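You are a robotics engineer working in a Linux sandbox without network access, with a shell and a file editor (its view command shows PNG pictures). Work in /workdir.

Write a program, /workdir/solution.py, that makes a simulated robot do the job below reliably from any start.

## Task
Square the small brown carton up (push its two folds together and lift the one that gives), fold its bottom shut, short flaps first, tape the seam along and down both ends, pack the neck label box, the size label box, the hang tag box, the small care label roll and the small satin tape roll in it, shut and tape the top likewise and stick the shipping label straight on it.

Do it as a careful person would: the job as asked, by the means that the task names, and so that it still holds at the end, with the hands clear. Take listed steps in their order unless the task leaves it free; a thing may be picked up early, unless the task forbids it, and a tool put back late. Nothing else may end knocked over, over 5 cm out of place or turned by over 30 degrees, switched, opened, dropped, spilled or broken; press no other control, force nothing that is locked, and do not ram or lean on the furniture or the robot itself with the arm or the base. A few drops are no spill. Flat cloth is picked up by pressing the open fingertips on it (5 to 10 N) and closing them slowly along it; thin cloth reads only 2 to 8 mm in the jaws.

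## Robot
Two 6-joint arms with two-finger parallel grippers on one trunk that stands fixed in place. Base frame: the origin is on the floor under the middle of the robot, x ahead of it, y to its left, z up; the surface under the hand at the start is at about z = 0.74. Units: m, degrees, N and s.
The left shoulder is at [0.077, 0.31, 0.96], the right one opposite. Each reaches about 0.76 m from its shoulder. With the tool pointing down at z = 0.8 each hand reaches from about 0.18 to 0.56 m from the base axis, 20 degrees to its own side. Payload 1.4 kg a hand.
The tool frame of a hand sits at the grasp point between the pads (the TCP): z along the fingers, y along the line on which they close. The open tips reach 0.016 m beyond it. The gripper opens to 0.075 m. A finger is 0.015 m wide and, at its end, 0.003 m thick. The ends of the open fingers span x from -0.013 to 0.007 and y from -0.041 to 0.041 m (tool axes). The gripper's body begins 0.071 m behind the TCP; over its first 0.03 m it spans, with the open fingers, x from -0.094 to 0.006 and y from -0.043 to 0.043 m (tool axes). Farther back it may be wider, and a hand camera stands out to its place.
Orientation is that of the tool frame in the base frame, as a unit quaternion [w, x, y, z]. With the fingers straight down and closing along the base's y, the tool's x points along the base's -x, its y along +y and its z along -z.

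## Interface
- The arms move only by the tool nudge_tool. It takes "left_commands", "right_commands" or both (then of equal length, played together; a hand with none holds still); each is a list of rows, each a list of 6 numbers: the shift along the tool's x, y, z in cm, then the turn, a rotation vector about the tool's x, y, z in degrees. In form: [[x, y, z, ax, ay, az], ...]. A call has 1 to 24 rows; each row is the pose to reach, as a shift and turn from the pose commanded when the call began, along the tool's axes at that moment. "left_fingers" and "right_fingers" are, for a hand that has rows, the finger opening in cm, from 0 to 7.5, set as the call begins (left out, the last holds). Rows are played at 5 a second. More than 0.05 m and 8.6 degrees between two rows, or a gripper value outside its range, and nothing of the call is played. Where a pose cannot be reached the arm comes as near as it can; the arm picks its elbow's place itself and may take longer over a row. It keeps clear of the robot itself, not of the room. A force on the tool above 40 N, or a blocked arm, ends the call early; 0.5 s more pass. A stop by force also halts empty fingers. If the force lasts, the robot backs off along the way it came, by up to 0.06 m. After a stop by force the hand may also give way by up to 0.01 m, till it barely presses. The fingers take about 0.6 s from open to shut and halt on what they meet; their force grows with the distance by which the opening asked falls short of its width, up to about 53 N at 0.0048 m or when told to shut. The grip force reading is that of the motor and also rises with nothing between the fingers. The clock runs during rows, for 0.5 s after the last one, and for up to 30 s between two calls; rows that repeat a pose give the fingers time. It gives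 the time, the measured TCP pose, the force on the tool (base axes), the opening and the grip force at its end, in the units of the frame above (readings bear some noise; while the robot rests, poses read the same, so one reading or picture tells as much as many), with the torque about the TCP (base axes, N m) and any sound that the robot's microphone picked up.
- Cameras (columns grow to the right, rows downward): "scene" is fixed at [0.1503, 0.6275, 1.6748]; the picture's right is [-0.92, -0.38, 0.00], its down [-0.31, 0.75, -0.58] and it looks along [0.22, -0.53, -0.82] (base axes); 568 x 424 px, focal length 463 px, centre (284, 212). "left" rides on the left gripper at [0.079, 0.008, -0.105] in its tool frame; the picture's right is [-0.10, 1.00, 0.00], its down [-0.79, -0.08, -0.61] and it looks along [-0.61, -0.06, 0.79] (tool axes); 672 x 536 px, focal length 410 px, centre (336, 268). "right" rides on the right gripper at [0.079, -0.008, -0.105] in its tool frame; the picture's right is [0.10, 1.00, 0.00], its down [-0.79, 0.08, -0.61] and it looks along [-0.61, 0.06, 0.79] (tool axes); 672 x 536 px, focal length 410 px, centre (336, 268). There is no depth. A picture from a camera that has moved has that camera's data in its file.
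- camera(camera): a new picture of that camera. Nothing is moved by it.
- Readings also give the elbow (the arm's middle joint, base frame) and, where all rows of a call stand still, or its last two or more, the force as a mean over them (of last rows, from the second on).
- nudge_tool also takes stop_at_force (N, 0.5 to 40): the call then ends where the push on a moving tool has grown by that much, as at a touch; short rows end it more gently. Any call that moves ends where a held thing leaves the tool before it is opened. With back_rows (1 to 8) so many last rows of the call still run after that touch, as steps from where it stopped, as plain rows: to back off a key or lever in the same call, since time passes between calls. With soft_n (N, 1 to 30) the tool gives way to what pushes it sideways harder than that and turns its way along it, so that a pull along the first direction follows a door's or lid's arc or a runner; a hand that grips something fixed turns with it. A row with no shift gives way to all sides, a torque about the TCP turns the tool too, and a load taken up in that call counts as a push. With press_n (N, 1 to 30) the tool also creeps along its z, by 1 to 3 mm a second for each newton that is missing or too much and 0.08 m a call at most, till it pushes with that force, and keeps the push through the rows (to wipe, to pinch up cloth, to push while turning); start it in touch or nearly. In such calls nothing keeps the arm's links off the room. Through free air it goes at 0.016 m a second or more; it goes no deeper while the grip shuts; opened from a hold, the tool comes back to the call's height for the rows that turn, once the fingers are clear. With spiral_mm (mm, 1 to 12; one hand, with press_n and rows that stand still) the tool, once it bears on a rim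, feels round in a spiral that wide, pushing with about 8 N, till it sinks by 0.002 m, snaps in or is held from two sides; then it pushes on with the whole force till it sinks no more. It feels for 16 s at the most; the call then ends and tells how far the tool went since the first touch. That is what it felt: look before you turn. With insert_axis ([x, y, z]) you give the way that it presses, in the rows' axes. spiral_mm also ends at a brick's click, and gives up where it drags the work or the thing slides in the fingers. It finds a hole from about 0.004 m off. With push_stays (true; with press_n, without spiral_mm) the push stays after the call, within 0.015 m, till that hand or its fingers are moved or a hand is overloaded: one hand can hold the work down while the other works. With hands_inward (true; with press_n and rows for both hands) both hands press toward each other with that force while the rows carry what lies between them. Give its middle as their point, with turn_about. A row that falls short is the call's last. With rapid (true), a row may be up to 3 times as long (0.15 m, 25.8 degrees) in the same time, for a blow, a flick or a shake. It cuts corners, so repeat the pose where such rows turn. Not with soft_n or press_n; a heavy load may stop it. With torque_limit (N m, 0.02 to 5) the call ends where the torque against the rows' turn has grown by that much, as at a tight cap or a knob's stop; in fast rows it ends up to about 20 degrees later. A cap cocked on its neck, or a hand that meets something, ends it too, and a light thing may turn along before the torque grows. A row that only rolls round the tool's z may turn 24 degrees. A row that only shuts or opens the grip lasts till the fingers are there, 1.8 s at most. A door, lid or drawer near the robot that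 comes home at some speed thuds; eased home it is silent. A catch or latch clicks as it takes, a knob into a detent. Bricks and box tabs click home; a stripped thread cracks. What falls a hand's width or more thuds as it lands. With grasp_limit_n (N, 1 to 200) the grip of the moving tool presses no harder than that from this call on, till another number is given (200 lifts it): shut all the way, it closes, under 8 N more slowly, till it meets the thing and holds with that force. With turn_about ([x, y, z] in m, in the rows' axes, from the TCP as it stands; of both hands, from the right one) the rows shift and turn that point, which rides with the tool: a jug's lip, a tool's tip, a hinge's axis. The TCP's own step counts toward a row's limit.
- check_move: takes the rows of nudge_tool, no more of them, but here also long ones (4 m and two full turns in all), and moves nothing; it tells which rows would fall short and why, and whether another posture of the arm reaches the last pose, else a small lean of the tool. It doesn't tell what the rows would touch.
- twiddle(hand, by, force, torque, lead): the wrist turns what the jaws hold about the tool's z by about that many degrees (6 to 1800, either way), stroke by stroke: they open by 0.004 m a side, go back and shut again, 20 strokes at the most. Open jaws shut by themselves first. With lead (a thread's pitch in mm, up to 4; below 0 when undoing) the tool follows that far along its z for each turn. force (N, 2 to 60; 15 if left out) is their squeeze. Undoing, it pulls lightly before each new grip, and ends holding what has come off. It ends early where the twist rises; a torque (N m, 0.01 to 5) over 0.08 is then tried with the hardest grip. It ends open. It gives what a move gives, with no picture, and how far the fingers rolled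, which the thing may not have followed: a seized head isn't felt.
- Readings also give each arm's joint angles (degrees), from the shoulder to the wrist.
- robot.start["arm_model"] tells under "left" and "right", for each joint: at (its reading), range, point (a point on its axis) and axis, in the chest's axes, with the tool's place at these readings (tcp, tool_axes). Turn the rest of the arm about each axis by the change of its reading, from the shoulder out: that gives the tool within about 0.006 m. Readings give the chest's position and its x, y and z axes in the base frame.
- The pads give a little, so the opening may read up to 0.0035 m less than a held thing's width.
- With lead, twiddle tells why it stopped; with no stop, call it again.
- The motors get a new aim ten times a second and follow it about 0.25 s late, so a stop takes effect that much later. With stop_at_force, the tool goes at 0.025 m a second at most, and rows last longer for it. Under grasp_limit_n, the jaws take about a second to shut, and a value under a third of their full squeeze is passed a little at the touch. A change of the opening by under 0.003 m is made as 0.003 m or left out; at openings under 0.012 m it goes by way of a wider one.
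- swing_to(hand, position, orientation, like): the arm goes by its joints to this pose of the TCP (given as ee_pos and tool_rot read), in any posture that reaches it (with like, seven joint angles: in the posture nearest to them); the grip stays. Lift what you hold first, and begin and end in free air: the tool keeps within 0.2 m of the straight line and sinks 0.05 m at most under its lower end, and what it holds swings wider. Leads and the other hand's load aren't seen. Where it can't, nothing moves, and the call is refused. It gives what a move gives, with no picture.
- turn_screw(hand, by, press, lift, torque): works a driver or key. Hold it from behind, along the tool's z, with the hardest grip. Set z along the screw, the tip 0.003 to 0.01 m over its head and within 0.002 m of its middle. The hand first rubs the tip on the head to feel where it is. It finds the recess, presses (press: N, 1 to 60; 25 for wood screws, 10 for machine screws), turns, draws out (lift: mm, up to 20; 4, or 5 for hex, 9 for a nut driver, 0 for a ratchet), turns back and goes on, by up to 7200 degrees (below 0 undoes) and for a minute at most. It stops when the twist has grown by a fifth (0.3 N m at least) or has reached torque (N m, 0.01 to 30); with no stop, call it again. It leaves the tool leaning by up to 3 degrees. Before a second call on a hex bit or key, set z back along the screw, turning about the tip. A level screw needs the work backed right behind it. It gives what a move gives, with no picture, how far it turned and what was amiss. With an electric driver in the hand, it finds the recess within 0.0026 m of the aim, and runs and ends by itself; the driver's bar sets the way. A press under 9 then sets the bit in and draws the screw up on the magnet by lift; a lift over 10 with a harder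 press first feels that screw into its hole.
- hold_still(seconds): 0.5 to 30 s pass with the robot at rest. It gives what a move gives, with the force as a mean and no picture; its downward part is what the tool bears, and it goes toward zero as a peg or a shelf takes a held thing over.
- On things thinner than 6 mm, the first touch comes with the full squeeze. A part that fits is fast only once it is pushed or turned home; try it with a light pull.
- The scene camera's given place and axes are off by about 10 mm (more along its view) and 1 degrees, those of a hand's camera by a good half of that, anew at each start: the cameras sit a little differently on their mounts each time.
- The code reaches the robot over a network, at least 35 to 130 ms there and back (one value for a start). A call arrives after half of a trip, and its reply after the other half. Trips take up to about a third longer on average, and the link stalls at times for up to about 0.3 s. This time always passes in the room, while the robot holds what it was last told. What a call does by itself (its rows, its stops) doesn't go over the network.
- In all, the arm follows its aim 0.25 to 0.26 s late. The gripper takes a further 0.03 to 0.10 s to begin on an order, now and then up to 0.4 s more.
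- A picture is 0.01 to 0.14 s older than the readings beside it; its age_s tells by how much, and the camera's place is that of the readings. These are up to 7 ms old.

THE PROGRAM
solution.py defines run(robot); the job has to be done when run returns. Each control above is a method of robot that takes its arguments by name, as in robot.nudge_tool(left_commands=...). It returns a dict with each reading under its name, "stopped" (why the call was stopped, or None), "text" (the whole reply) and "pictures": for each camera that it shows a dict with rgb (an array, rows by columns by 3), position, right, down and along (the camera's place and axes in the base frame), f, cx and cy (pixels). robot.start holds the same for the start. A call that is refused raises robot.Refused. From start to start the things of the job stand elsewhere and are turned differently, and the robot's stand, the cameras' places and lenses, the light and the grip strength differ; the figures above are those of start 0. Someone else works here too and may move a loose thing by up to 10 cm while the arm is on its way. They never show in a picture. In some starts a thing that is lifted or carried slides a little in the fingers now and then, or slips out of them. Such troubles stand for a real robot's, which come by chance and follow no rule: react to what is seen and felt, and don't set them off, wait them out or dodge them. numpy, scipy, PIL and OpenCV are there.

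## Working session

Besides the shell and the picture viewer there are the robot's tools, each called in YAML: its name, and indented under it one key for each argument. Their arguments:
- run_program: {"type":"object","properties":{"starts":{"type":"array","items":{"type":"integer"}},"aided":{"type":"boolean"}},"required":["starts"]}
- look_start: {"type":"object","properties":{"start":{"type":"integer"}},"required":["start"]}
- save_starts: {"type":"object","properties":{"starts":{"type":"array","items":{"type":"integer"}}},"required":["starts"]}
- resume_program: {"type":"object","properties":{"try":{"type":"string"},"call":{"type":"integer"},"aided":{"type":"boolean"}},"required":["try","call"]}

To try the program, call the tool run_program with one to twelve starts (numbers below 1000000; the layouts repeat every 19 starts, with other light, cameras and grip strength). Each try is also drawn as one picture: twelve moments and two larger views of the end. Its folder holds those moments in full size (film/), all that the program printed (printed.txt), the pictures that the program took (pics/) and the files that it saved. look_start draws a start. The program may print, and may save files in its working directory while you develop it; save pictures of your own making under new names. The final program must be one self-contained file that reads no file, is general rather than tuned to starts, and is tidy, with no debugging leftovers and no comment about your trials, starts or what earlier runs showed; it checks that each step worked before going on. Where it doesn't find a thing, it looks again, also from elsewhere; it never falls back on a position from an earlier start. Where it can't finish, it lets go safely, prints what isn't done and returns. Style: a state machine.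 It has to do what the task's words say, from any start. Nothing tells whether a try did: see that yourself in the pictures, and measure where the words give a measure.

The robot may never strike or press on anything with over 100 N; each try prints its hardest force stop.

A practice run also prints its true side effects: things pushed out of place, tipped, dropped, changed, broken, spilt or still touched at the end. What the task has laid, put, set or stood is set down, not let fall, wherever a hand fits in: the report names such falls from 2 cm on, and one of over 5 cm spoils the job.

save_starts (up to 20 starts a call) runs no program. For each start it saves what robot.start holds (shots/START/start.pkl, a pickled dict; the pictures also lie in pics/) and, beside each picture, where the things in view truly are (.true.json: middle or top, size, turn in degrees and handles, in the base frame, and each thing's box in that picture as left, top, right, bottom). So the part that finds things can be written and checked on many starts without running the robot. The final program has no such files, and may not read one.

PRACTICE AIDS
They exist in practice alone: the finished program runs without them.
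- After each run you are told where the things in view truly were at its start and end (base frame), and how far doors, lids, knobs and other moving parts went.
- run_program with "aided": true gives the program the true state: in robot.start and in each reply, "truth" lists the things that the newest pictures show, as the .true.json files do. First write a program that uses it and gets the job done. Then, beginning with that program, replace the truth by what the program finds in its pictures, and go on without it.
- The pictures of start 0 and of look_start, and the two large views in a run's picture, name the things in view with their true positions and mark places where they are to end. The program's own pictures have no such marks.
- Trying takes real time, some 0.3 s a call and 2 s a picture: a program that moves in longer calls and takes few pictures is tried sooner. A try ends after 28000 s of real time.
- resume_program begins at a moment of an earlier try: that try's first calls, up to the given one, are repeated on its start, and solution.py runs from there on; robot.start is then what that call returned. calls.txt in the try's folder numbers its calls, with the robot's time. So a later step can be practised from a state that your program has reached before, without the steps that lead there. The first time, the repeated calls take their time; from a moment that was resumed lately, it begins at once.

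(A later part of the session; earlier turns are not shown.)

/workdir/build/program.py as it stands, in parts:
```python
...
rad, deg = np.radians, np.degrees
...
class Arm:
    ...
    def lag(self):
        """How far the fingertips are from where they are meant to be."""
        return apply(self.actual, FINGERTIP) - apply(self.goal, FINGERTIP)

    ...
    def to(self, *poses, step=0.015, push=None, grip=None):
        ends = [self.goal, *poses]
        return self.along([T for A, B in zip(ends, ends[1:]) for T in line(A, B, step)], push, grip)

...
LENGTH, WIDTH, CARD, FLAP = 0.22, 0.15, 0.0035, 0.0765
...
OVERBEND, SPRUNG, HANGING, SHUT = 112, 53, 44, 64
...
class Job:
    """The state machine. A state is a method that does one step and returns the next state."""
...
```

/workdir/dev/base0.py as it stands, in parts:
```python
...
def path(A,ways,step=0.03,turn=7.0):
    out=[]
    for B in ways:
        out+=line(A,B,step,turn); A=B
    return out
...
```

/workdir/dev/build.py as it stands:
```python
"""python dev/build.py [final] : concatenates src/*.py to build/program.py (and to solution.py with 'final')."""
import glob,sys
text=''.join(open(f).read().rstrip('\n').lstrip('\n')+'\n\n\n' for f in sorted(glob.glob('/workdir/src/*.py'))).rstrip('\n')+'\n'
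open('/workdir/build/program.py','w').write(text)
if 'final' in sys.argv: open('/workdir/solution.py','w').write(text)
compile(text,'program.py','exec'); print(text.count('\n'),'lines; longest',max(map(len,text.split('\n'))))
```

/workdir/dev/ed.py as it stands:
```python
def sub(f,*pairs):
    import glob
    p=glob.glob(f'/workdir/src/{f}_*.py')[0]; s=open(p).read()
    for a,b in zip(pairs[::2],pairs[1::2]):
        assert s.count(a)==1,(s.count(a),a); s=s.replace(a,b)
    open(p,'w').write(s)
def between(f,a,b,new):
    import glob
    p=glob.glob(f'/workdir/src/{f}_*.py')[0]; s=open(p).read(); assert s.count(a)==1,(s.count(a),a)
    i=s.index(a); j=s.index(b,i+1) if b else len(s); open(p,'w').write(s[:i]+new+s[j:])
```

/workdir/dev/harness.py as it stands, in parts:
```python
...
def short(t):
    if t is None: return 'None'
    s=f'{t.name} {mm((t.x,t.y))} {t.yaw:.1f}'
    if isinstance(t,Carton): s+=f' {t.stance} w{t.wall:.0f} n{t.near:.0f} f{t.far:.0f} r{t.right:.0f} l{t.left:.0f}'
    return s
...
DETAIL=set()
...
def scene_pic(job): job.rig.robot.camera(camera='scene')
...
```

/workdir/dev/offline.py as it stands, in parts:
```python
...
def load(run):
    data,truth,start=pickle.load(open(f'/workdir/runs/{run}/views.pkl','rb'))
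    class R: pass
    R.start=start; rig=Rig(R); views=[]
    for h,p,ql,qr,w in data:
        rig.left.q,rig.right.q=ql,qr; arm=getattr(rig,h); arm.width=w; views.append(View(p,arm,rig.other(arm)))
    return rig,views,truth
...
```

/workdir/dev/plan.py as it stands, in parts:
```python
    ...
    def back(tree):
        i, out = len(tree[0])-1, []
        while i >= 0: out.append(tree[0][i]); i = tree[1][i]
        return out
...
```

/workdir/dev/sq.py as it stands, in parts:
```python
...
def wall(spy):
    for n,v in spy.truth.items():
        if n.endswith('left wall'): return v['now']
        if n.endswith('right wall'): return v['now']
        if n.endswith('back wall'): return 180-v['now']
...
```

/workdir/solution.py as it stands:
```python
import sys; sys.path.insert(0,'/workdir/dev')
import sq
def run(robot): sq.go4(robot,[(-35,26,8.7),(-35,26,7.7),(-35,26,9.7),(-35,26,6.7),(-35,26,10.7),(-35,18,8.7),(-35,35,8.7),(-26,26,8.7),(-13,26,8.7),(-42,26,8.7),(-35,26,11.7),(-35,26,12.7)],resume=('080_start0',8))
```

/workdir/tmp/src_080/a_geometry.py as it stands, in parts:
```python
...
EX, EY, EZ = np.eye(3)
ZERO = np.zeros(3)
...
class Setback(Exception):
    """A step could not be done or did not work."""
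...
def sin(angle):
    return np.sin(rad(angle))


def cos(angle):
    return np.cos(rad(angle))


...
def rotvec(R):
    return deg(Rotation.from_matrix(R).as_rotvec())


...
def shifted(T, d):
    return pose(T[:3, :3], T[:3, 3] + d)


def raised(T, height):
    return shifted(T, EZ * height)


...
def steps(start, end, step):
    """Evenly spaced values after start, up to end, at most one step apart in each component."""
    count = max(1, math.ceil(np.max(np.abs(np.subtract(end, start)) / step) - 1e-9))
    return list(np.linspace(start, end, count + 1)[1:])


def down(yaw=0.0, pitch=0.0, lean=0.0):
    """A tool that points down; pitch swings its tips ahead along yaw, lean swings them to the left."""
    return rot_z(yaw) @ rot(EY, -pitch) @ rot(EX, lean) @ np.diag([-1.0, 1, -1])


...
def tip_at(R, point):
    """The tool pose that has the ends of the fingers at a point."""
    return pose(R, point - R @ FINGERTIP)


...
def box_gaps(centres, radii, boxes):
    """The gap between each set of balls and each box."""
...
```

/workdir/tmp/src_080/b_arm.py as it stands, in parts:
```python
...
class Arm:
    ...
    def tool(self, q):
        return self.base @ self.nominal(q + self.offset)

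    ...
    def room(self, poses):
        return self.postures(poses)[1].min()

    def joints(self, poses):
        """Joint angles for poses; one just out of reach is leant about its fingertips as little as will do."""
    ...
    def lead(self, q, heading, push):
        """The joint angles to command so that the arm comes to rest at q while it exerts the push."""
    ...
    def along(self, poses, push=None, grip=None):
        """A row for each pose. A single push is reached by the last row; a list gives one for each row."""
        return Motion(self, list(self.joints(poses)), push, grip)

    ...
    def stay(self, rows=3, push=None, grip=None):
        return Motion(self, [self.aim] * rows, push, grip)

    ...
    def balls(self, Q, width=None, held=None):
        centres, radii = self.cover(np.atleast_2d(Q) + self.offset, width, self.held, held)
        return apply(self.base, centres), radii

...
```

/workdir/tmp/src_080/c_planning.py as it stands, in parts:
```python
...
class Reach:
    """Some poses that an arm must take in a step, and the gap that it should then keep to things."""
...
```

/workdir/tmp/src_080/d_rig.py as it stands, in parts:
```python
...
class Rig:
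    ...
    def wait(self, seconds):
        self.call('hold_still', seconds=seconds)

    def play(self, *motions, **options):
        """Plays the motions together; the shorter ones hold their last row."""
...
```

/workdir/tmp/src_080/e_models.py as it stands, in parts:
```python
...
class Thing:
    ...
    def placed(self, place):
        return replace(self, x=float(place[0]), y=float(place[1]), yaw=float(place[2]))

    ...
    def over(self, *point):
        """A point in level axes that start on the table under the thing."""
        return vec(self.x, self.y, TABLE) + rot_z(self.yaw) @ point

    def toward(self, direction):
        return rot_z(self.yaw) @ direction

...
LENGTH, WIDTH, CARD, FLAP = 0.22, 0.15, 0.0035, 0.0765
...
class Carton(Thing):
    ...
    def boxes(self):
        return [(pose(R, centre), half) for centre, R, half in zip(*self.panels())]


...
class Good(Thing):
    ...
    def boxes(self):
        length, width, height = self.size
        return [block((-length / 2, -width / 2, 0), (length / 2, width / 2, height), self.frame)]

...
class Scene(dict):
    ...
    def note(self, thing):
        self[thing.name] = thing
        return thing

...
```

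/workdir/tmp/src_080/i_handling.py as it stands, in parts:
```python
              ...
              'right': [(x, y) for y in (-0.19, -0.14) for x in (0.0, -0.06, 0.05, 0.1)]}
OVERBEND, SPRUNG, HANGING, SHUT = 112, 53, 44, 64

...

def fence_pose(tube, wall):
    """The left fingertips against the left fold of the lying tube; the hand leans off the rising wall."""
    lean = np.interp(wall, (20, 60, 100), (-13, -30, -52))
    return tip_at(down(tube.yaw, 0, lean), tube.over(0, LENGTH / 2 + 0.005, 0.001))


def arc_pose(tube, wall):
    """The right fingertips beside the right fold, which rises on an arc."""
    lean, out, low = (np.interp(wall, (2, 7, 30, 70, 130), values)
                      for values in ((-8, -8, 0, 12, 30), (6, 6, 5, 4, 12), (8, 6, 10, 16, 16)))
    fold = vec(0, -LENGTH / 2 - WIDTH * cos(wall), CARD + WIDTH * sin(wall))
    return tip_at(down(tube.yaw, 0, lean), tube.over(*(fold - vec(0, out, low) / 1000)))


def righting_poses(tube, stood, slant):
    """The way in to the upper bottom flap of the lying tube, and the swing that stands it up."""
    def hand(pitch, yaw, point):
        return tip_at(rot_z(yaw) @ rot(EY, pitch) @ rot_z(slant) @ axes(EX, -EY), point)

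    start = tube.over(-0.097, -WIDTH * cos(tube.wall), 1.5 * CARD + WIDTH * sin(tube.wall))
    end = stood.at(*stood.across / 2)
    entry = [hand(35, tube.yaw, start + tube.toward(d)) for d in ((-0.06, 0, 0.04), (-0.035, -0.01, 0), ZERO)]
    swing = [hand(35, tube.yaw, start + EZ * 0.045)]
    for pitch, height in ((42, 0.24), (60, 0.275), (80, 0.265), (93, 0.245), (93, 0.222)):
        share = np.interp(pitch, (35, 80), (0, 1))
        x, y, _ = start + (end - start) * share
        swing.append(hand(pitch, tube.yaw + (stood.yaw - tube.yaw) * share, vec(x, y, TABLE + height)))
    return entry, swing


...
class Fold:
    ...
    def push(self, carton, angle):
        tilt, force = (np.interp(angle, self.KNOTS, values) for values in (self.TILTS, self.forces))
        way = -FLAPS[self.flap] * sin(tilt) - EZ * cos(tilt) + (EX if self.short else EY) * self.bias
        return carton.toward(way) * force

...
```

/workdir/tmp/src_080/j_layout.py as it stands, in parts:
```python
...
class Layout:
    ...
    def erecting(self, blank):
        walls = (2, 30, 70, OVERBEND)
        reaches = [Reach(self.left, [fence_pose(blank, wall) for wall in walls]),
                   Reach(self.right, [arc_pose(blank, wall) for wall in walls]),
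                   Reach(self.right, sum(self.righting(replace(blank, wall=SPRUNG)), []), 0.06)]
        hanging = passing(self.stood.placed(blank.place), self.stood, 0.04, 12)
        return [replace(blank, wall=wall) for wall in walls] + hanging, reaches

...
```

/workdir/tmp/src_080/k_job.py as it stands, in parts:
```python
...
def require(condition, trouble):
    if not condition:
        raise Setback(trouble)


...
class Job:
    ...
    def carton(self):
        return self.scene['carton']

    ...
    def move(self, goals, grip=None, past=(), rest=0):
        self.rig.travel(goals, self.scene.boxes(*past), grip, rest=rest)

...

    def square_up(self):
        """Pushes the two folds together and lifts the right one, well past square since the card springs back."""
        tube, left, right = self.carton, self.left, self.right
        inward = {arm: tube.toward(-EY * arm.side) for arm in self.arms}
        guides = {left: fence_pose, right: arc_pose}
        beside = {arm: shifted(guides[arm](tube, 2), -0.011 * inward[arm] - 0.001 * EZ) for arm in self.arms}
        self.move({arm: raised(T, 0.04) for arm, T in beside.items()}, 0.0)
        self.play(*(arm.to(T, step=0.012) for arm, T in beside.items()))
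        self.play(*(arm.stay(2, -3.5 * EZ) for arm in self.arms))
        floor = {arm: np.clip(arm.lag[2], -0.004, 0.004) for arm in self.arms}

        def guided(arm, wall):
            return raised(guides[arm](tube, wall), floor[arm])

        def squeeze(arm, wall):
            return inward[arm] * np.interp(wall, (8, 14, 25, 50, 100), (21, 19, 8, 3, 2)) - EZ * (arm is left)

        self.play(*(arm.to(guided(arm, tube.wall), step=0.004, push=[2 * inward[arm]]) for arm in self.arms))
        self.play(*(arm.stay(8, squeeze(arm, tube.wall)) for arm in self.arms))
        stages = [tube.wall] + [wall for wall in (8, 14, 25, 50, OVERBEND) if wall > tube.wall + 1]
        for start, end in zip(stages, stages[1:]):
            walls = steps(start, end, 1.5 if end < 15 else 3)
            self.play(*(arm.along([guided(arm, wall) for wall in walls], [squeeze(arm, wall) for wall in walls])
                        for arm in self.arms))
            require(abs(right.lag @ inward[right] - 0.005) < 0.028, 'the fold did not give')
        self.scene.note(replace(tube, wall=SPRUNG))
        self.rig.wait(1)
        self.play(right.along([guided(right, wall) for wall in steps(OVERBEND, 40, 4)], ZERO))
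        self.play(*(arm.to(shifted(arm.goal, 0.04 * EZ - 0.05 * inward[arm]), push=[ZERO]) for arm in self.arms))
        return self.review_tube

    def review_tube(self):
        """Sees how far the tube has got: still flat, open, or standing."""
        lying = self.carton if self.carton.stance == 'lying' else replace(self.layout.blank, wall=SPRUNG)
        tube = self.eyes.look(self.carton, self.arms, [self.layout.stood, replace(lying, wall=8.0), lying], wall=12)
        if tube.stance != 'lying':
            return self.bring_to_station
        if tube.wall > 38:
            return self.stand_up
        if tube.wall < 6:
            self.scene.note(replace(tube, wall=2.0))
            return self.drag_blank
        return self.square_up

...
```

```bash
cd /workdir && sed -n 1,45p runs/086_start0/log.txt | cut -c1-200; cat > tmp/t1.py <<'EOF'
import sys,pickle; sys.path.insert(0,'dev'); sys.path.insert(0,'build')
from harness import *
d=pickle.load(open('runs/080_start0/st/008.pkl','rb')); job=d['job']; tube=job.carton; left,right=job.arms
print(short(tube))
for n,t in job.scene.items(): print(short(t))
for ll in (-13,-26,-35,-42):
    T=tip_at(down(tube.yaw,0,ll),tube.over(0,LENGTH/2,.003)); q=left.joints(T)[0]
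    J=np.column_stack([np.r_[(left.tool(q+.01*e)[:3,3]-left.tool(q)[:3,3]),rad(rotvec(left.tool(q+.01*e)[:3,:3]@left.tool(q)[:3,:3].T))]/rad(.01) for e in np.eye(6)])
    print(ll,q,left.room(T),np.linalg.svd(J)[1]*100, box_gaps(*left.balls(q,0.0),job.scene.boxes(tube)).min(), left.lead(q,np.zeros(6),np.r_[0,-10,-2,0,0,0.])-q)
EOF
python tmp/t1.py
```

```text
106   190 STATE 8 square_up
109   196   travel:[] L lag(-1,-2,-1) R lag(-2,-4,-2) | err (0,-0,0) 0 tilt 0 W2 l0 f0 b0
110   198   :[] L lag(-5,-1,-0) F[-2, 2, 7] w0.0 R lag(-5,-1,1) F[0, 0, 5] w14.0 | err (0,-0,0) 0 tilt 0 W2 l0 f0 b0
111   199   :[] L lag(-5,-0,-1) F[4, 2, 7] w0.0 R lag(-6,-1,1) F[1, -2, 8] w14.0 | err (0,-0,0) 0 tilt 0 W2 l0 f0 b0
112   200   :[] L lag(-5,9,1) F[-5, 7, 9] w0.0 R lag(-3,-4,1) F[7, -6, 1] w14.0 | err (0,-0,0) 0 tilt 0 W2 l0 f0 b0
113   202   :[] L lag(-5,7,1) F[0, 7, 6] w0.0 R lag(-1,16,5) F[2, -1, 0] w14.0 | err (-0,12,0) 0 tilt 0 W2 l0 f0 b0
114   203   TEXT stopped in row 4 (left hand): the force on the tool passed its limit at 40 N (the readings are from after the stop); the commanded pose is now the measured one
116   204   :[] L lag(0,0,0) F[1, 0, -1] w0.0 R lag(0,0,0) F[-1, 0, 0] w14.0 | err (0,-0,0) 1 tilt 0 W2 l0 b0 f0
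117   206   let_go:[] L lag(0,-3,3) F[2, 1, 0] w15.0 R lag(-0,-1,-0) F[-1, -1, 1] w29.0 | err (0,-2,0) 1 tilt 0 W2 l0 b0 f0
118   207   let_go/lift:[] L lag(3,-0,0) F[-2, 0, -3] w15.0 | err (0,-2,0) 1 tilt 0 W2 l0 b0 f0
119   208   let_go/lift:[] R lag(3,-1,-1) F[-1, 0, -4] w29.0 | err (0,-2,0) 1 tilt 0 W2 l0 b0 f0
120   209   travel:[] L lag(-3,3,-2) R lag(-4,-1,-3) | err (0,-0,0) 0 tilt 0 W2 l0 f0 b0
121   210   :[] L lag(-5,2,-1) F[2, 1, 5] w0.0 R lag(-4,-2,1) F[0, 0, 4] w11.9 | err (0,-0,0) 0 tilt 0 W2 l0 f0 b0
122   212   :[] L lag(-4,2,-1) F[-1, 2, 6] w0.0 R lag(-4,-3,0) F[-2, 0, 7] w11.9 | err (0,-0,0) 0 tilt 0 W2 l0 f0 b0
123   213   :[] L lag(-5,11,1) F[-9, 6, 8] w0.0 R lag(-2,-7,1) F[7, -6, 2] w12.3 | err (0,-0,0) 0 tilt 0 W2 l0 f0 b0
124   214   :[] L lag(-3,6,1) F[-5, 8, 8] w0.0 R lag(-2,14,2) F[5, -3, 0] w11.9 | err (-1,11,0) -1 tilt 0 W2 l0 f0 b0
125   216   :[] L lag(-3,4,2) F[-3, 12, 7] w0.0 R lag(-3,17,3) F[2, -7, 0] w11.5 | err (-1,11,0) -1 tilt 0 W2 l0 f0 b0
126   217   :[] L lag(-3,4,1) F[-2, 14, 7] w0.0 R lag(-4,17,1) F[-2, -5, -4] w11.5 | err (-1,10,2) -1 tilt 1 W2 l0 f0 b0
127   218   :[] L lag(-3,4,1) F[-2, 12, 7] w0.0 R lag(-4,16,1) F[2, -6, 4] w11.5 | err (-1,10,0) -1 tilt 0 W2 l0 f0 b0
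128   219   :[] L lag(-3,2,2) F[-4, 16, 7] w0.0 R lag(-4,17,2) F[-2, -9, 6] w11.2 | err (-1,10,0) -1 tilt 0 W2 l0 f0 b0
129   221   :[] L lag(-3,2,2) F[-3, 15, 6] w0.0 R lag(-3,17,1) F[0, -10, -5] w11.2 | err (-0,10,1) 0 tilt 0 W4 l0 f0 b0
130   222   :[] L lag(-2,5,1) F[-7, 4, 6] w0.0 R lag(-2,10,1) F[-1, 1, -4] w11.9 | err (-0,9,0) 0 tilt 0 W2 l0 f0 b0
131   224   :[] L lag(1,1,-2) F[-2, -1, -4] w0.0 R lag(-0,-2,-2) F[-1, 0, -3] w11.9 | err (-0,9,0) 0 tilt 0 W2 l0 f0 b0
132   225   travel:[] L lag(-5,1,-2) R lag(-5,2,-3) | err (0,0,0) 0 tilt 0 W2 l0 f0 b0
133   226   :[] L lag(-6,0,-0) F[-1, 0, 5] w0.0 R lag(-4,2,1) F[1, -1, 6] w16.1 | err (0,0,0) 0 tilt 0 W2 l0 f0 b0
134   227   :[] L lag(-6,0,-1) F[1, 1, 7] w0.0 R lag(-4,2,0) F[0, -1, 9] w15.7 | err (0,0,0) 0 tilt 0 W2 l0 f0 b0
135   229   :[] L lag(-7,9,0) F[-1, 8, 9] w0.0 R lag(-1,-4,1) F[8, -5, 0] w16.1 | err (0,0,0) 0 tilt 0 W2 l0 f0 b0
136   230   :[] L lag(-7,6,1) F[-6, 10, 8] w0.0 R lag(-1,16,3) F[6, -3, -1] w15.7 | err (-1,12,0) 0 tilt 0 W2 l0 f0 b0
137   232   :[] L lag(-7,4,2) F[-1, 15, 8] w0.0 R lag(-2,18,3) F[4, -7, 0] w15.4 | err (-1,12,0) 0 tilt 0 W2 l0 f0 b0
138   233   :[] L lag(-7,4,2) F[-5, 13, 7] w0.0 R lag(-4,18,0) F[-1, -6, -4] w15.4 | err (-2,11,1) 0 tilt 1 W2 l0 f0 b0
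139   234   :[] L lag(-7,4,1) F[-4, 14, 7] w0.0 R lag(-4,17,2) F[1, -7, 3] w15.4 | err (-2,11,0) 0 tilt 0 W2 l0 f0 b0
140   235   :[] L lag(-7,2,2) F[-3, 17, 7] w0.0 R lag(-4,18,1) F[2, -11, 7] w15.4 | err (-3,11,0) 0 tilt 0 W2 l0 f0 b0
141   236   :[] L lag(-7,0,1) F[-4, 16, 7] w0.0 R lag(-1,16,2) F[-1, -10, -4] w15.0 | err (-2,8,2) 0 tilt 1 W2 l0 f0 b0
142   237   :[] L lag(-7,0,1) F[-2, 15, 7] w0.0 R lag(-3,16,2) F[0, -11, 4] w15.0 | err (-2,8,0) 0 tilt 0 W2 l0 f0 b0
143   239   :[] L lag(-7,-1,2) F[-2, 19, 8] w0.0 R lag(-3,17,2) F[2, -15, 5] w15.0 | err (-2,8,0) 0 tilt 0 W2 l0 f0 b0
144   240   :[] L lag(-7,-2,2) F[-3, 18, 7] w0.0 R lag(-1,16,3) F[-1, -13, -3] w14.7 | err (-2,7,0) 1 tilt 0 W5 l0 f0 b0
145   241   :[] L lag(-6,3,1) F[-4, 3, 7] w0.0 R lag(0,9,3) F[4, 0, -5] w16.1 | err (-2,6,0) 1 tilt 0 W2 l0 f0 b0
146   243   :[] L lag(2,-0,0) F[0, -1, -4] w0.0 R lag(-0,-2,-3) F[-1, 1, -4] w16.1 | err (-2,6,0) 1 tilt 0 W2 l0 f0 b0
147   244   travel:[] L lag(-4,-3,-2) R lag(-4,3,-4) | err (0,0,0) 0 tilt 0 W2 l0 f0 b0
148   246   :[] L lag(-6,-2,0) F[0, 3, 4] w0.0 R lag(-4,3,1) F[1, -1, 7] w10.1 | err (0,0,0) 0 tilt 0 W2 l0 f0 b0
149   247   :[] L lag(-5,-2,-1) F[3, 1, 7] w0.0 R lag(-4,3,0) F[1, -1, 8] w9.8 | err (0,0,0) 0 tilt 0 W2 l0 f0 b0
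150   248   :[] L lag(-6,8,0) F[-2, 7, 9] w0.0 R lag(-2,-5,2) F[7, -6, 0] w10.1 | err (0,0,0) 0 tilt 0 W2 l0 f0 b0
151   250   :[] L lag(-6,6,1) F[1, 9, 8] w0.0 R lag(-3,15,2) F[6, -3, -2] w9.8 | err (-0,11,0) 0 tilt 0 W2 l0 f0 b0
152   251   :[] L lag(-6,4,1) F[0, 14, 7] w0.0 R lag(-4,17,2) F[4, -8, -1] w9.5 | err (-0,11,0) 0 tilt 0 W2 l0 f0 b0
153   252   :[] L lag(-6,4,1) F[-1, 15, 8] w0.0 R lag(-6,17,0) F[-2, -7, -4] w9.5 | err (-1,11,1) 0 tilt 1 W2 l0 f0 b0
carton (445,10) -1.6 lying w2 n0 f0 r0 l0
carton (445,10) -1.6 lying w2 n0 f0 r0 l0
board (747,-82) -0.3
tape gun (551,-572) -12.1
shipping label (735,-395) 13.0
neck label box (668,238) -36.8
size label box (498,298) -59.4
hang tag box (379,325) 34.4
satin tape roll (619,159) 0.0
care label roll (642,63) -22.5
label feeder (735,-395) 13.0
-13 [17.4 54.2 77.9 44.  75.3 15. ] 44.021929623590076 [184.3 141.9 101.5  32.3  29.   10.8] 0.05693820341570727 [ 2.8  0.1 -0.5 -4.4 -8.1  2.3]
-26 [12.6 53.7 82.9 37.9 62.4 11. ] 50.11361799719585 [188.7 136.1 101.3  32.6  26.1  11.4] 0.05188735856225267 [ 2.8  0.2 -0.3 -3.1 -7.2  2. ]
-35 [ 9.4 54.8 84.7 34.8 53.4  8.4] 51.35469261017767 [192.2 131.  101.2  32.9  24.   11.4] 0.048123762834482976 [ 2.8  0.3 -0.2 -2.3 -6.2  1.8]
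-42 [ 7.2 56.5 85.3 33.  46.3  6.4] 44.26859598597964 [194.7 126.9 101.1  33.2  22.2  11.2] 0.03942158911277628 [ 2.8  0.4 -0.1 -1.8 -5.4  1.5]
```

```bash
cd /workdir && cat dev/ed.py && cat > tmp/e.py <<'EOF'
import sys; sys.path.insert(0,'dev')
from ed import *
between('i','def fence_pose(tube, wall):','def righting_poses','''def fence_pose(tube, wall):
    """The left fingertips against the left fold of the lying tube; the hand leans off the rising wall."""
    lean = np.interp(wall, (20, 60, 100), (-24, -30, -52))
    return tip_at(down(tube.yaw, 0, lean), tube.over(0, LENGTH / 2 + 0.003, 0.003))


def arc_pose(tube, wall):
    """The right hand at the right fold, which rises on an arc.

    A flat carton gives only to a push at the very height of its crease. The leading fingertip is there
    when the other finger stands on the table. A tube that is a little open takes the side of the finger.
    """
    rise = CARD + WIDTH * sin(wall)
    lean, low = (24, 0) if tube.wall < AJAR else (np.interp(wall, (7, 30, 130), (-8, 0, 30)), min(rise, 0.012))
    R = down(tube.yaw, 0, lean)
    return tip_at(R, tube.over(0, -LENGTH / 2 - WIDTH * cos(wall), rise - low) - R @ EY * (GAUGE / 2 + 0.003))


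def squeeze(arm, tube, wall):
    """The push along the line between the two folds that bends the creases at this angle of the walls."""
    force = np.interp(wall, (7, 14, 25, 35, 50, 70, 100), (21, 16, 11, 8, 5.5, 4, 3))
    if arm.side > 0:
        return tube.toward(-EY) * force * cos(0.4 * wall) - EZ * min(wall / 30, 1.5)
    return tube.toward((0, cos(0.4 * wall), -sin(0.4 * wall))) * force


''')
sub('i','OVERBEND, SPRUNG, HANGING, SHUT = 112, 53, 44, 64','AJAR, OVERBEND, SPRUNG, HANGING, SHUT = 6, 112, 53, 44, 64\nGAUGE = 0.014')
sub('j','Reach(self.right, [arc_pose(blank, wall) for wall in walls]),','Reach(self.right, [arc_pose(blank, wall) for wall in walls], GAUGE),')
between('k','    def square_up(self):','    def review_tube','''    def square_up(self):
        """Pushes the two folds together and lifts the right one, well past square since the card springs back."""
        left, right = self.arms
        across = self.carton.toward(EY)
        tube = self.carton.placed(self.carton.place - 0.008 * across)
        guides = {left: fence_pose, right: arc_pose}
        beside = {left: shifted(fence_pose(tube, 2), 0.018 * across - 0.002 * EZ), right: arc_pose(tube, 2)}
        self.move({arm: raised(T, 0.04) for arm, T in beside.items()}, 0.0)
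        self.play(*(arm.to(T, step=0.012, grip=GAUGE * (arm is right)) for arm, T in beside.items()))
        self.play(*(arm.stay(3, -3 * EZ) for arm in self.arms))
        floor = {arm: np.clip(arm.lag[2], -0.004, 0.004) for arm in self.arms}

        def swing(start, end, share=1.0):
            walls = steps(start, end, 1.5 if max(start, end) < 15 else 3)
            self.play(*(arm.along([raised(guides[arm](tube, wall), floor[arm]) for wall in walls],
                                  [share * squeeze(arm, tube, wall) for wall in walls]) for arm in self.arms))

        def slack():
            """How much nearer the hands are to each other than their aims, less what they bend under the push."""
            return (right.lag - left.lag) @ across - 0.0008 * right.push[:3] @ across

        self.scene.note(tube)
        self.play(left.to(raised(beside[left], floor[left] + 0.002), raised(fence_pose(tube, 2), floor[left]),
                          step=0.005, push=[ZERO, -1.5 * across]),
                  right.to(raised(arc_pose(tube, tube.wall), floor[right]), step=0.005))
        self.play(left.stay(3, -5 * across), right.stay(3, 5 * across - 2 * EZ))
        self.play(*(arm.stay(6, squeeze(arm, tube, tube.wall)) for arm in self.arms))
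        seated = slack()
        stages = [tube.wall] + [wall for wall in (14, 40, OVERBEND) if wall > tube.wall + 1]
        for start, end in zip(stages, stages[1:]):
            swing(start, end)
            print(f'stage {end} slack {1000 * seated:.1f} {1000 * slack():.1f}')
            if not -0.011 - end / 5000 * (end > 40) < slack() - seated < 0.04:
                swing(end, tube.wall, 0.4)
                raise Setback('the fold did not give')
        self.scene.note(replace(tube, wall=SPRUNG))
        self.rig.wait(1)
        swing(OVERBEND, SPRUNG + 5, 0.0)
        self.play(*(arm.to(shifted(arm.goal, 0.04 * EZ + 0.05 * arm.side * across), push=[ZERO]) for arm in self.arms))
        return self.review_tube

''')
sub('k','if tube.wall < 6:','if tube.wall < AJAR:')
EOF
python tmp/e.py && python dev/build.py && grep -n "def steps" -A8 src/a_geometry.py; grep -n "class Reach" -A32 src/c_planning.py; grep -n "def placed" -A5 src/e_models.py; grep -n "def place(" -B1 -A3 src/e_models.py;  grep -n "def toward" -A3 src/e_models.py; grep -n "STATE.*square_up" runs/080_start*/log.txt | awk -F: '!s[$1]++'
```

```text
def sub(f,*pairs):
    import glob
    p=glob.glob(f'/workdir/src/{f}_*.py')[0]; s=open(p).read()
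    for a,b in zip(pairs[::2],pairs[1::2]):
        assert s.count(a)==1,(s.count(a),a); s=s.replace(a,b)
    open(p,'w').write(s)
def between(f,a,b,new):
    import glob
    p=glob.glob(f'/workdir/src/{f}_*.py')[0]; s=open(p).read(); assert s.count(a)==1,(s.count(a),a)
    i=s.index(a); j=s.index(b,i+1) if b else len(s); open(p,'w').write(s[:i]+new+s[j:])
2728 lines; longest 119
120:def steps(start, end, step):
121-    """Evenly spaced values after start, up to end, at most one step apart in each component."""
122-    count = max(1, math.ceil(np.max(np.abs(np.subtract(end, start)) / step) - 1e-9))
123-    return list(np.linspace(start, end, count + 1)[1:])
124-
125-
126-def down(yaw=0.0, pitch=0.0, lean=0.0):
127-    """A tool that points down; pitch swings its tips ahead along yaw, lean swings them to the left."""
128-    return rot_z(yaw) @ rot(EY, -pitch) @ rot(EX, lean) @ np.diag([-1.0, 1, -1])
32:class Reach:
33-    """Some poses that an arm must take in a step, and the gap that it should then keep to things."""
34-    arm: Arm
35-    poses: list
36-    width: float = 0.0
37-    held: object = None
38-    gap: float = 0.015
39-
40-    def clearance(self, boxes):
41-        Q = self.arm.postures(self.poses)[0]
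42-        return min(box_gaps(*self.arm.balls(Q, self.width, self.held), TRUNK + boxes).min() / self.gap,
43-                   self.arm.own_gap(Q, self.width).min() / 0.012)
44-
45-    def ease(self, boxes):
46-        """1 if the arm has room to spare in its joints and to the boxes, below 0 if it cannot take the poses."""
47-        room = self.arm.room(self.poses) / 6
48-        return room if room < 0 else min(1.0, room, self.clearance(boxes))
49-
50-    def points(self):
51-        centres, radii = self.arm.balls(self.arm.postures(self.poses)[0], self.width, self.held)
52-        return (centres[:, :, None] + radii[:, None, None] * SPHERE).reshape(-1, 3)
53-
54-
55-def easiest(options, merit, cost=lambda option: 0.0):
56-    """The option whose merit, which is 1 at most, exceeds its cost by most; and that merit."""
57-    best, record = None, -np.inf
58-    for option in sorted(options, key=cost):
59-        if 1 - cost(option) <= record:
60-            break
61-        value = merit(option) - cost(option)
62-        if value > record:
63-            best, record = option, value
64-    return best, record + cost(best)
25:    def placed(self, place):
26-        return replace(self, x=float(place[0]), y=float(place[1]), yaw=float(place[2]))
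27-
28-    def at(self, *point):
29-        return apply(self.frame, vec(*point))
30-
21-    @property
22:    def place(self):
23-        return vec(self.x, self.y, self.yaw)
24-
25-    def placed(self, place):
35:    def toward(self, direction):
36-        return rot_z(self.yaw) @ direction
37-
38-    def solids(self):
runs/080_start0/log.txt:95:106   189 STATE 8 square_up
runs/080_start10/log.txt:85: 97   164 STATE 7 square_up
runs/080_start11/log.txt:95:112   179 STATE 8 square_up
runs/080_start14/log.txt:69:112   175 STATE 6 square_up
runs/080_start3/log.txt:81:107   166 STATE 7 square_up
runs/080_start5/log.txt:107:138   208 STATE 9 square_up
runs/080_start7/log.txt:85: 96   161 STATE 7 square_up
runs/080_start9/log.txt:71:100   143 STATE 6 square_up
```

```bash
cd /workdir && cat > solution.py <<'EOF'
import sys; sys.path.insert(0,'/workdir/dev')
import harness
def run(robot):
    harness.DETAIL.add('square_up')
    harness.run(robot,resume=('080_start0',8),until='stand_up',most=2,edit=harness.scene_pic)
EOF
```

```text
(no output)
```

resume_program:
  try: "080_start0"
  call: 106
  aided: true

```text
start 0: the program ran to its end; ended at 227 s after 19 calls; force stops 0; side effects: none; picture: runs/087_start0/film.png
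truly, at the start (base frame, m): small brown carton middle [0.391, -0.098, 0.742], turned -87.0 degrees; neck label box middle [0.6, -0.098, 0.757], turned 15.0 degrees; small brown carton inside top [0.347, -0.1, 0.818], turned -87.0 degrees; size label box middle [0.469, 0.23, 0.755], turned -1.0 degrees; hang tag box middle [0.553, 0.065, 0.758], turned -7.0 degrees; small care label roll middle [0.398, 0.107, 0.756], turned 32.0 degrees; small satin tape roll middle [0.622, 0.155, 0.756], turned -75.0 degrees; shipping label middle [0.736, -0.398, 0.815], turned -77.0 degrees; small brown carton back bottom flap middle [0.31, -0.252, 0.751], turned to 0.0 degrees (shut 90.0, open 0.0); small brown carton back wall middle [0.399, -0.248, 0.751], turned to 178.0 degrees (shut 90.0, open 0.0); small brown carton front bottom flap middle [0.303, -0.103, 0.742], turned to 0.0 degrees (shut 90.0, open 0.0); small brown carton left bottom flap middle [0.305, -0.067, 0.748], turned to 0.0 degrees (shut 90.0, open 0.0); small brown carton left wall middle [0.39, -0.063, 0.748], turned to 2.0 degrees (shut 90.0, open 0.0); small brown carton back top flap middle [0.488, -0.243, 0.751], turned to 0.0 degrees (shut 90.0, open 0.0); small brown carton front top flap middle [0.48, -0.094, 0.742], turned to 0.0 degrees (shut 90.0, open 0.0); small brown carton left top flap middle [0.475, -0.059, 0.748], turned to 0.0 degrees (shut 90.0, open 0.0)
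truly, at the end (base frame, m): neck label box middle [0.67, 0.236, 0.757], turned -36.0 degrees; size label box middle [0.502, 0.296, 0.755], turned -60.0 degrees; hang tag box middle [0.382, 0.321, 0.758], turned 34.0 degrees; small care label roll middle [0.646, 0.06, 0.756], turned 39.0 degrees; small satin tape roll middle [0.622, 0.155, 0.756], turned -75.0 degrees; shipping label middle [0.736, -0.398, 0.815], turned -77.0 degrees; small brown carton right bottom flap middle [0.364, -0.149, 0.805], turned to 0.0 degrees (shut 90.0, open 0.0); small brown carton back bottom flap middle [0.362, -0.078, 0.871], turned to 0.0 degrees (shut 90.0, open 0.0); small brown carton right wall middle [0.449, -0.151, 0.806], turned to 57.0 degrees (shut 90.0, open 0.0); small brown carton back wall middle [0.451, -0.08, 0.871], turned to 123.0 degrees (shut 90.0, open 0.0); small brown carton left wall middle [0.455, 0.072, 0.808], turned to 57.0 degrees (shut 90.0, open 0.0); small brown carton left bottom flap middle [0.37, 0.074, 0.808], turned to 0.0 degrees (shut 90.0, open 0.0); small brown carton left top flap middle [0.54, 0.07, 0.808], turned to 0.0 degrees (shut 90.0, open 0.0); small brown carton right top flap middle [0.534, -0.153, 0.805], turned to -0.0 degrees (shut 90.0, open 0.0); small brown carton back top flap middle [0.54, -0.082, 0.871], turned to 0.0 degrees (shut 90.0, open 0.0); small brown carton front bottom flap middle [0.364, 0.004, 0.742], turned to 0.1 degrees (shut 90.0, open 0.0)
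truly, parts that move: small brown carton back bottom flap turns from 90 (shut) to 0 (open) degrees: 0 at the start, 0 to 0 on the way, 0 at the end; small brown carton back wall turns from 90 (shut) to 0 (open) degrees: 178 at the start, 64.9 to 178 on the way, 123 at the end; small brown carton front bottom flap turns from 90 (shut) to 0 (open) degrees: 0 at the start, 0 to 0.1 on the way, 0.1 at the end; small brown carton left bottom flap turns from 90 (shut) to 0 (open) degrees: 0 at the start, 0 to 0 on the way, 0 at the end; small brown carton left wall turns from 90 (shut) to 0 (open) degrees: 2 at the start, 2 to 115.1 on the way, 57 at the end; small brown carton back top flap turns from 90 (shut) to 0 (open) degrees: 0 at the start, 0 to 0 on the way, 0 at the end; small brown carton front top flap turns from 90 (shut) to 0 (open) degrees: 0 at the start, 0 to 0 on the way, 0 at the end; small brown carton left top flap turns from 90 (shut) to 0 (open) degrees: 0 at the start, 0 to 0 on the way, 0 at the end
206 stage 14 slack 3.7 3.8
208 stage 40 slack 3.7 3.1
214 stage 112 slack 3.7 10.5
end 10 stand_up 0
```

```bash
cd /workdir && cut -c1-220 runs/087_start0/log.txt | head -50
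```

```text
107   190 STATE 8 square_up
109   196   square_up/travel:[2350] L lag(-2,-1,-2) R lag(-2,-2,-1) | err (2,-1,0) -0 tilt 0 W2 l0 f0 b0
110   198 SHOW square_up:[2351] F(-4,74,-2)y88 B(5,-75,-2) lw2 L(-6,0,-0)ff(0.0,0.0,0.0)+(0.6,-0.3,0.0) R(-4,-1,-0)ff(0.0,0.0,0.0)+(0.2,0.1,0.1)
111   199 SHOW square_up:[2352] F(-4,74,-2)y88 B(5,-75,-2) lw2 L(-5,0,-1)ff(0.0,0.0,-3.0)+(0.5,-0.3,0.1) R(-4,-1,-1)ff(0.0,0.0,-3.0)+(0.2,-0.2,0.2)
112   200 SHOW square_up:[2365] F(-4,75,-3)y88 B(5,-75,-2) lw2 L(-1,-4,-0)ff(0.0,-1.5,0.0)+(-0.1,0.6,0.8) R(-5,-1,0)ff(0.0,0.0,-3.0)+(0.2,-0.1,-0.1)
113   202 SHOW square_up:[2368] F(-4,73,-3)y88 B(5,-77,-2) lw2 L(1,-7,0)ff(0.0,-5.0,0.0)+(-0.2,1.1,1.0) R(-5,2,1)ff(-0.0,5.0,-2.0)+(0.2,-0.6,0.1)
114   204 SHOW square_up:[2369] F(-4,73,-4)y88 B(5,-77,-2) lw2 L(0,-13,1)ff(-0.0,-21.0,-0.1)+(-0.2,2.0,1.3) R(-6,8,2)ff(0.0,21.0,-0.3)+(0.3,-1.7,0.2)
115   206 SHOW square_up/swing:[2373] F(-4,73,-4)y88 B(32,-74,-4) lw12 L(-0,-11,-0)ff(-0.0,-15.9,-0.5)+(-0.2,1.9,1.7) R(-4,5,-1)ff(0.0,15.9,-1.6)+(0.2,-1.5,0.8)
115   206 PRINT stage 14 slack 3.7 3.8
116   208 SHOW square_up/swing:[2373] F(-4,75,-5)y89 B(94,-42,-5) lw39 L(0,-5,-1)ff(-0.0,-6.9,-1.3)+(-0.1,1.4,1.3) R(-0,4,-0)ff(0.0,6.9,-2.0)+(-0.2,-1.0,0.6)
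116   208 PRINT stage 40 slack 3.7 3.1
117   214 SHOW square_up/swing:[2373] F(-2,76,-4)y89 B(138,137,-5) lw115 L(1,-3,-0)ff(0.0,-2.1,-1.5)+(-0.7,1.6,0.6) R(-2,9,1)ff(0.0,2.1,-2.1)+(0.2,-2.0,0.6)
117   214 PRINT stage 112 slack 3.7 10.5
119   219 SHOW square_up/swing:[2380] F(-61,46,-4)y88 B(69,-35,-5) lw58 L(1,-3,-0)ff(0.0,0.0,0.0)+(-0.2,0.9,0.4) R(-0,-0,-0)ff(0.0,0.0,0.0)+(-0.2,-0.1,0.2)
120   221 SHOW square_up:[2381] F(-61,45,-5)y89 B(68,-36,-5) lw57 L(1,1,-4)ff(0.0,0.0,0.0)+(-0.1,0.5,1.0) R(1,-0,-2)ff(0.0,0.0,0.0)+(-0.3,-0.2,0.7)
120   221 STATE 9 review_tube
121   226   review_tube/look/sight/inspect/shoot/travel:[2387] L lag(-0,0,-3) R lag(-0,1,-2) | err (5,-0,0) 1 tilt 0 b0 W57 l0 f0
125   227     fit q0.95 carton (449,3) -1.1 lying w57 n0 f0 r0 l0 |  [ov0]
125   227 STATE 10 stand_up
```

```bash
cd /workdir && cat > tmp/e.py <<'EOF'
import sys; sys.path.insert(0,'dev')
from ed import *
sub('i','6, 112, 53, 44, 64','6, 110, 55, 44, 64')
between('k','''        self.play(*(arm.stay(6, squeeze(arm, tube, tube.wall))''','''        self.rig.wait(1)
        swing(OVERBEND''','''        require(slack() < 0.028, 'the fingers missed a fold')
        self.play(*(arm.stay(6, squeeze(arm, tube, tube.wall)) for arm in self.arms))
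        seated, stages = slack(), np.maximum((0, 14, 40), tube.wall)
        for start, end in zip(stages, stages[1:]):
            swing(start, end)
            print(f'stage {end} slack {1000 * seated:.1f} {1000 * slack():.1f}')
            if not seated - 0.011 < slack() < 0.04:
                swing(end, tube.wall, 0.4)
                raise Setback('the fold did not give')
        self.scene.note(replace(tube, wall=SPRUNG))
        swing(stages[-1], OVERBEND)
''')
EOF
python tmp/e.py && python dev/build.py && cat > solution.py <<'EOF'
import sys; sys.path.insert(0,'/workdir/dev')
import harness
P=harness.P
def run(robot):
    harness.DETAIL.add('square_up')
    sq,n=P.squeeze,[0]
    def edit(job):
        harness.scene_pic(job)
        real=P.Job.square_up
        def square_up(self):
            n[0]+=1
            P.squeeze=(lambda *a: .4*sq(*a)) if n[0]==1 else sq
            P.OVERBEND,P.SPRUNG=(44,12) if n[0]==2 else (110,55)
            return real(self)
        P.Job.square_up=square_up; job.state=job.square_up
    harness.run(robot,resume=('080_start0',8),until='bring_to_station',most=3,edit=edit)
EOF
```

```text
2729 lines; longest 119
```

resume_program:
  try: "080_start0"
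  call: 106
  aided: true

```text
start 0: the program ran to its end; ended at 317 s after 64 calls; force stops 0; side effects: none; picture: runs/088_start0/film.png
truly, at the start (base frame, m): small brown carton middle [0.391, -0.098, 0.742], turned -87.0 degrees; neck label box middle [0.6, -0.098, 0.757], turned 15.0 degrees; small brown carton inside top [0.347, -0.1, 0.818], turned -87.0 degrees; size label box middle [0.469, 0.23, 0.755], turned -1.0 degrees; hang tag box middle [0.553, 0.065, 0.758], turned -7.0 degrees; small care label roll middle [0.398, 0.107, 0.756], turned 32.0 degrees; small satin tape roll middle [0.622, 0.155, 0.756], turned -75.0 degrees; shipping label middle [0.736, -0.398, 0.815], turned -77.0 degrees; small brown carton back bottom flap middle [0.31, -0.252, 0.751], turned to 0.0 degrees (shut 90.0, open 0.0); small brown carton back wall middle [0.399, -0.248, 0.751], turned to 178.0 degrees (shut 90.0, open 0.0); small brown carton front bottom flap middle [0.303, -0.103, 0.742], turned to 0.0 degrees (shut 90.0, open 0.0); small brown carton left bottom flap middle [0.305, -0.067, 0.748], turned to 0.0 degrees (shut 90.0, open 0.0); small brown carton left wall middle [0.39, -0.063, 0.748], turned to 2.0 degrees (shut 90.0, open 0.0); small brown carton back top flap middle [0.488, -0.243, 0.751], turned to 0.0 degrees (shut 90.0, open 0.0); small brown carton front top flap middle [0.48, -0.094, 0.742], turned to 0.0 degrees (shut 90.0, open 0.0); small brown carton left top flap middle [0.475, -0.059, 0.748], turned to 0.0 degrees (shut 90.0, open 0.0)
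truly, at the end (base frame, m): small brown carton middle [0.335, 0.048, 0.866], turned -93.0 degrees; neck label box middle [0.67, 0.236, 0.757], turned -36.0 degrees; small brown carton inside top [0.411, 0.043, 0.911], turned -93.0 degrees; size label box middle [0.502, 0.296, 0.755], turned -60.0 degrees; hang tag box middle [0.382, 0.321, 0.758], turned 34.0 degrees; small care label roll middle [0.646, 0.06, 0.756], turned 39.0 degrees; small satin tape roll middle [0.622, 0.155, 0.756], turned -75.0 degrees; shipping label middle [0.736, -0.398, 0.815], turned -77.0 degrees; small brown carton front bottom flap middle [0.335, 0.048, 0.955], turned to 0.1 degrees (shut 90.0, open 0.0); small brown carton right bottom flap middle [0.382, -0.116, 0.951], turned to 0.0 degrees (shut 90.0, open 0.0); small brown carton left bottom flap middle [0.397, 0.106, 0.951], turned to 0.0 degrees (shut 90.0, open 0.0); small brown carton back bottom flap middle [0.448, -0.059, 0.955], turned to -5.9 degrees (shut 90.0, open 0.0); small brown carton right wall middle [0.382, -0.117, 0.866], turned to 48.4 degrees (shut 90.0, open 0.0); small brown carton left wall middle [0.397, 0.106, 0.866], turned to 48.4 degrees (shut 90.0, open 0.0); small brown carton back wall middle [0.445, -0.058, 0.866], turned to 131.6 degrees (shut 90.0, open 0.0); small brown carton front top flap middle [0.336, 0.048, 0.778], turned to 1.8 degrees (shut 90.0, open 0.0)
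truly, parts that move: small brown carton back bottom flap turns from 90 (shut) to 0 (open) degrees: 0 at the start, -14.1 to 0 on the way, -5.9 at the end; small brown carton back wall turns from 90 (shut) to 0 (open) degrees: 178 at the start, 67.1 to 178 on the way, 131.6 at the end; small brown carton front bottom flap turns from 90 (shut) to 0 (open) degrees: 0 at the start, 0 to 0.1 on the way, 0.1 at the end; small brown carton left bottom flap turns from 90 (shut) to 0 (open) degrees: 0 at the start, 0 to 0 on the way, 0 at the end; small brown carton left wall turns from 90 (shut) to 0 (open) degrees: 2 at the start, 2 to 112.9 on the way, 48.4 at the end; small brown carton back top flap turns from 90 (shut) to 0 (open) degrees: 0 at the start, 0 to 0 on the way, 0 at the end; small brown carton front top flap turns from 90 (shut) to 0 (open) degrees: 0 at the start, 0 to 1.8 on the way, 1.8 at the end; small brown carton left top flap turns from 90 (shut) to 0 (open) degrees: 0 at the start, 0 to 0 on the way, 0 at the end
206 stage 14.0 slack 5.0 3.6
208 stage 40.0 slack 5.0 -15.7
212 square_up: the fold did not give
243 stage 14.0 slack 3.1 4.5
245 stage 40.0 slack 3.1 4.0
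270 stage 15.688386080782006 slack 0.8 1.0
272 stage 40.0 slack 0.8 4.7
end 17 bring_to_station 0
```

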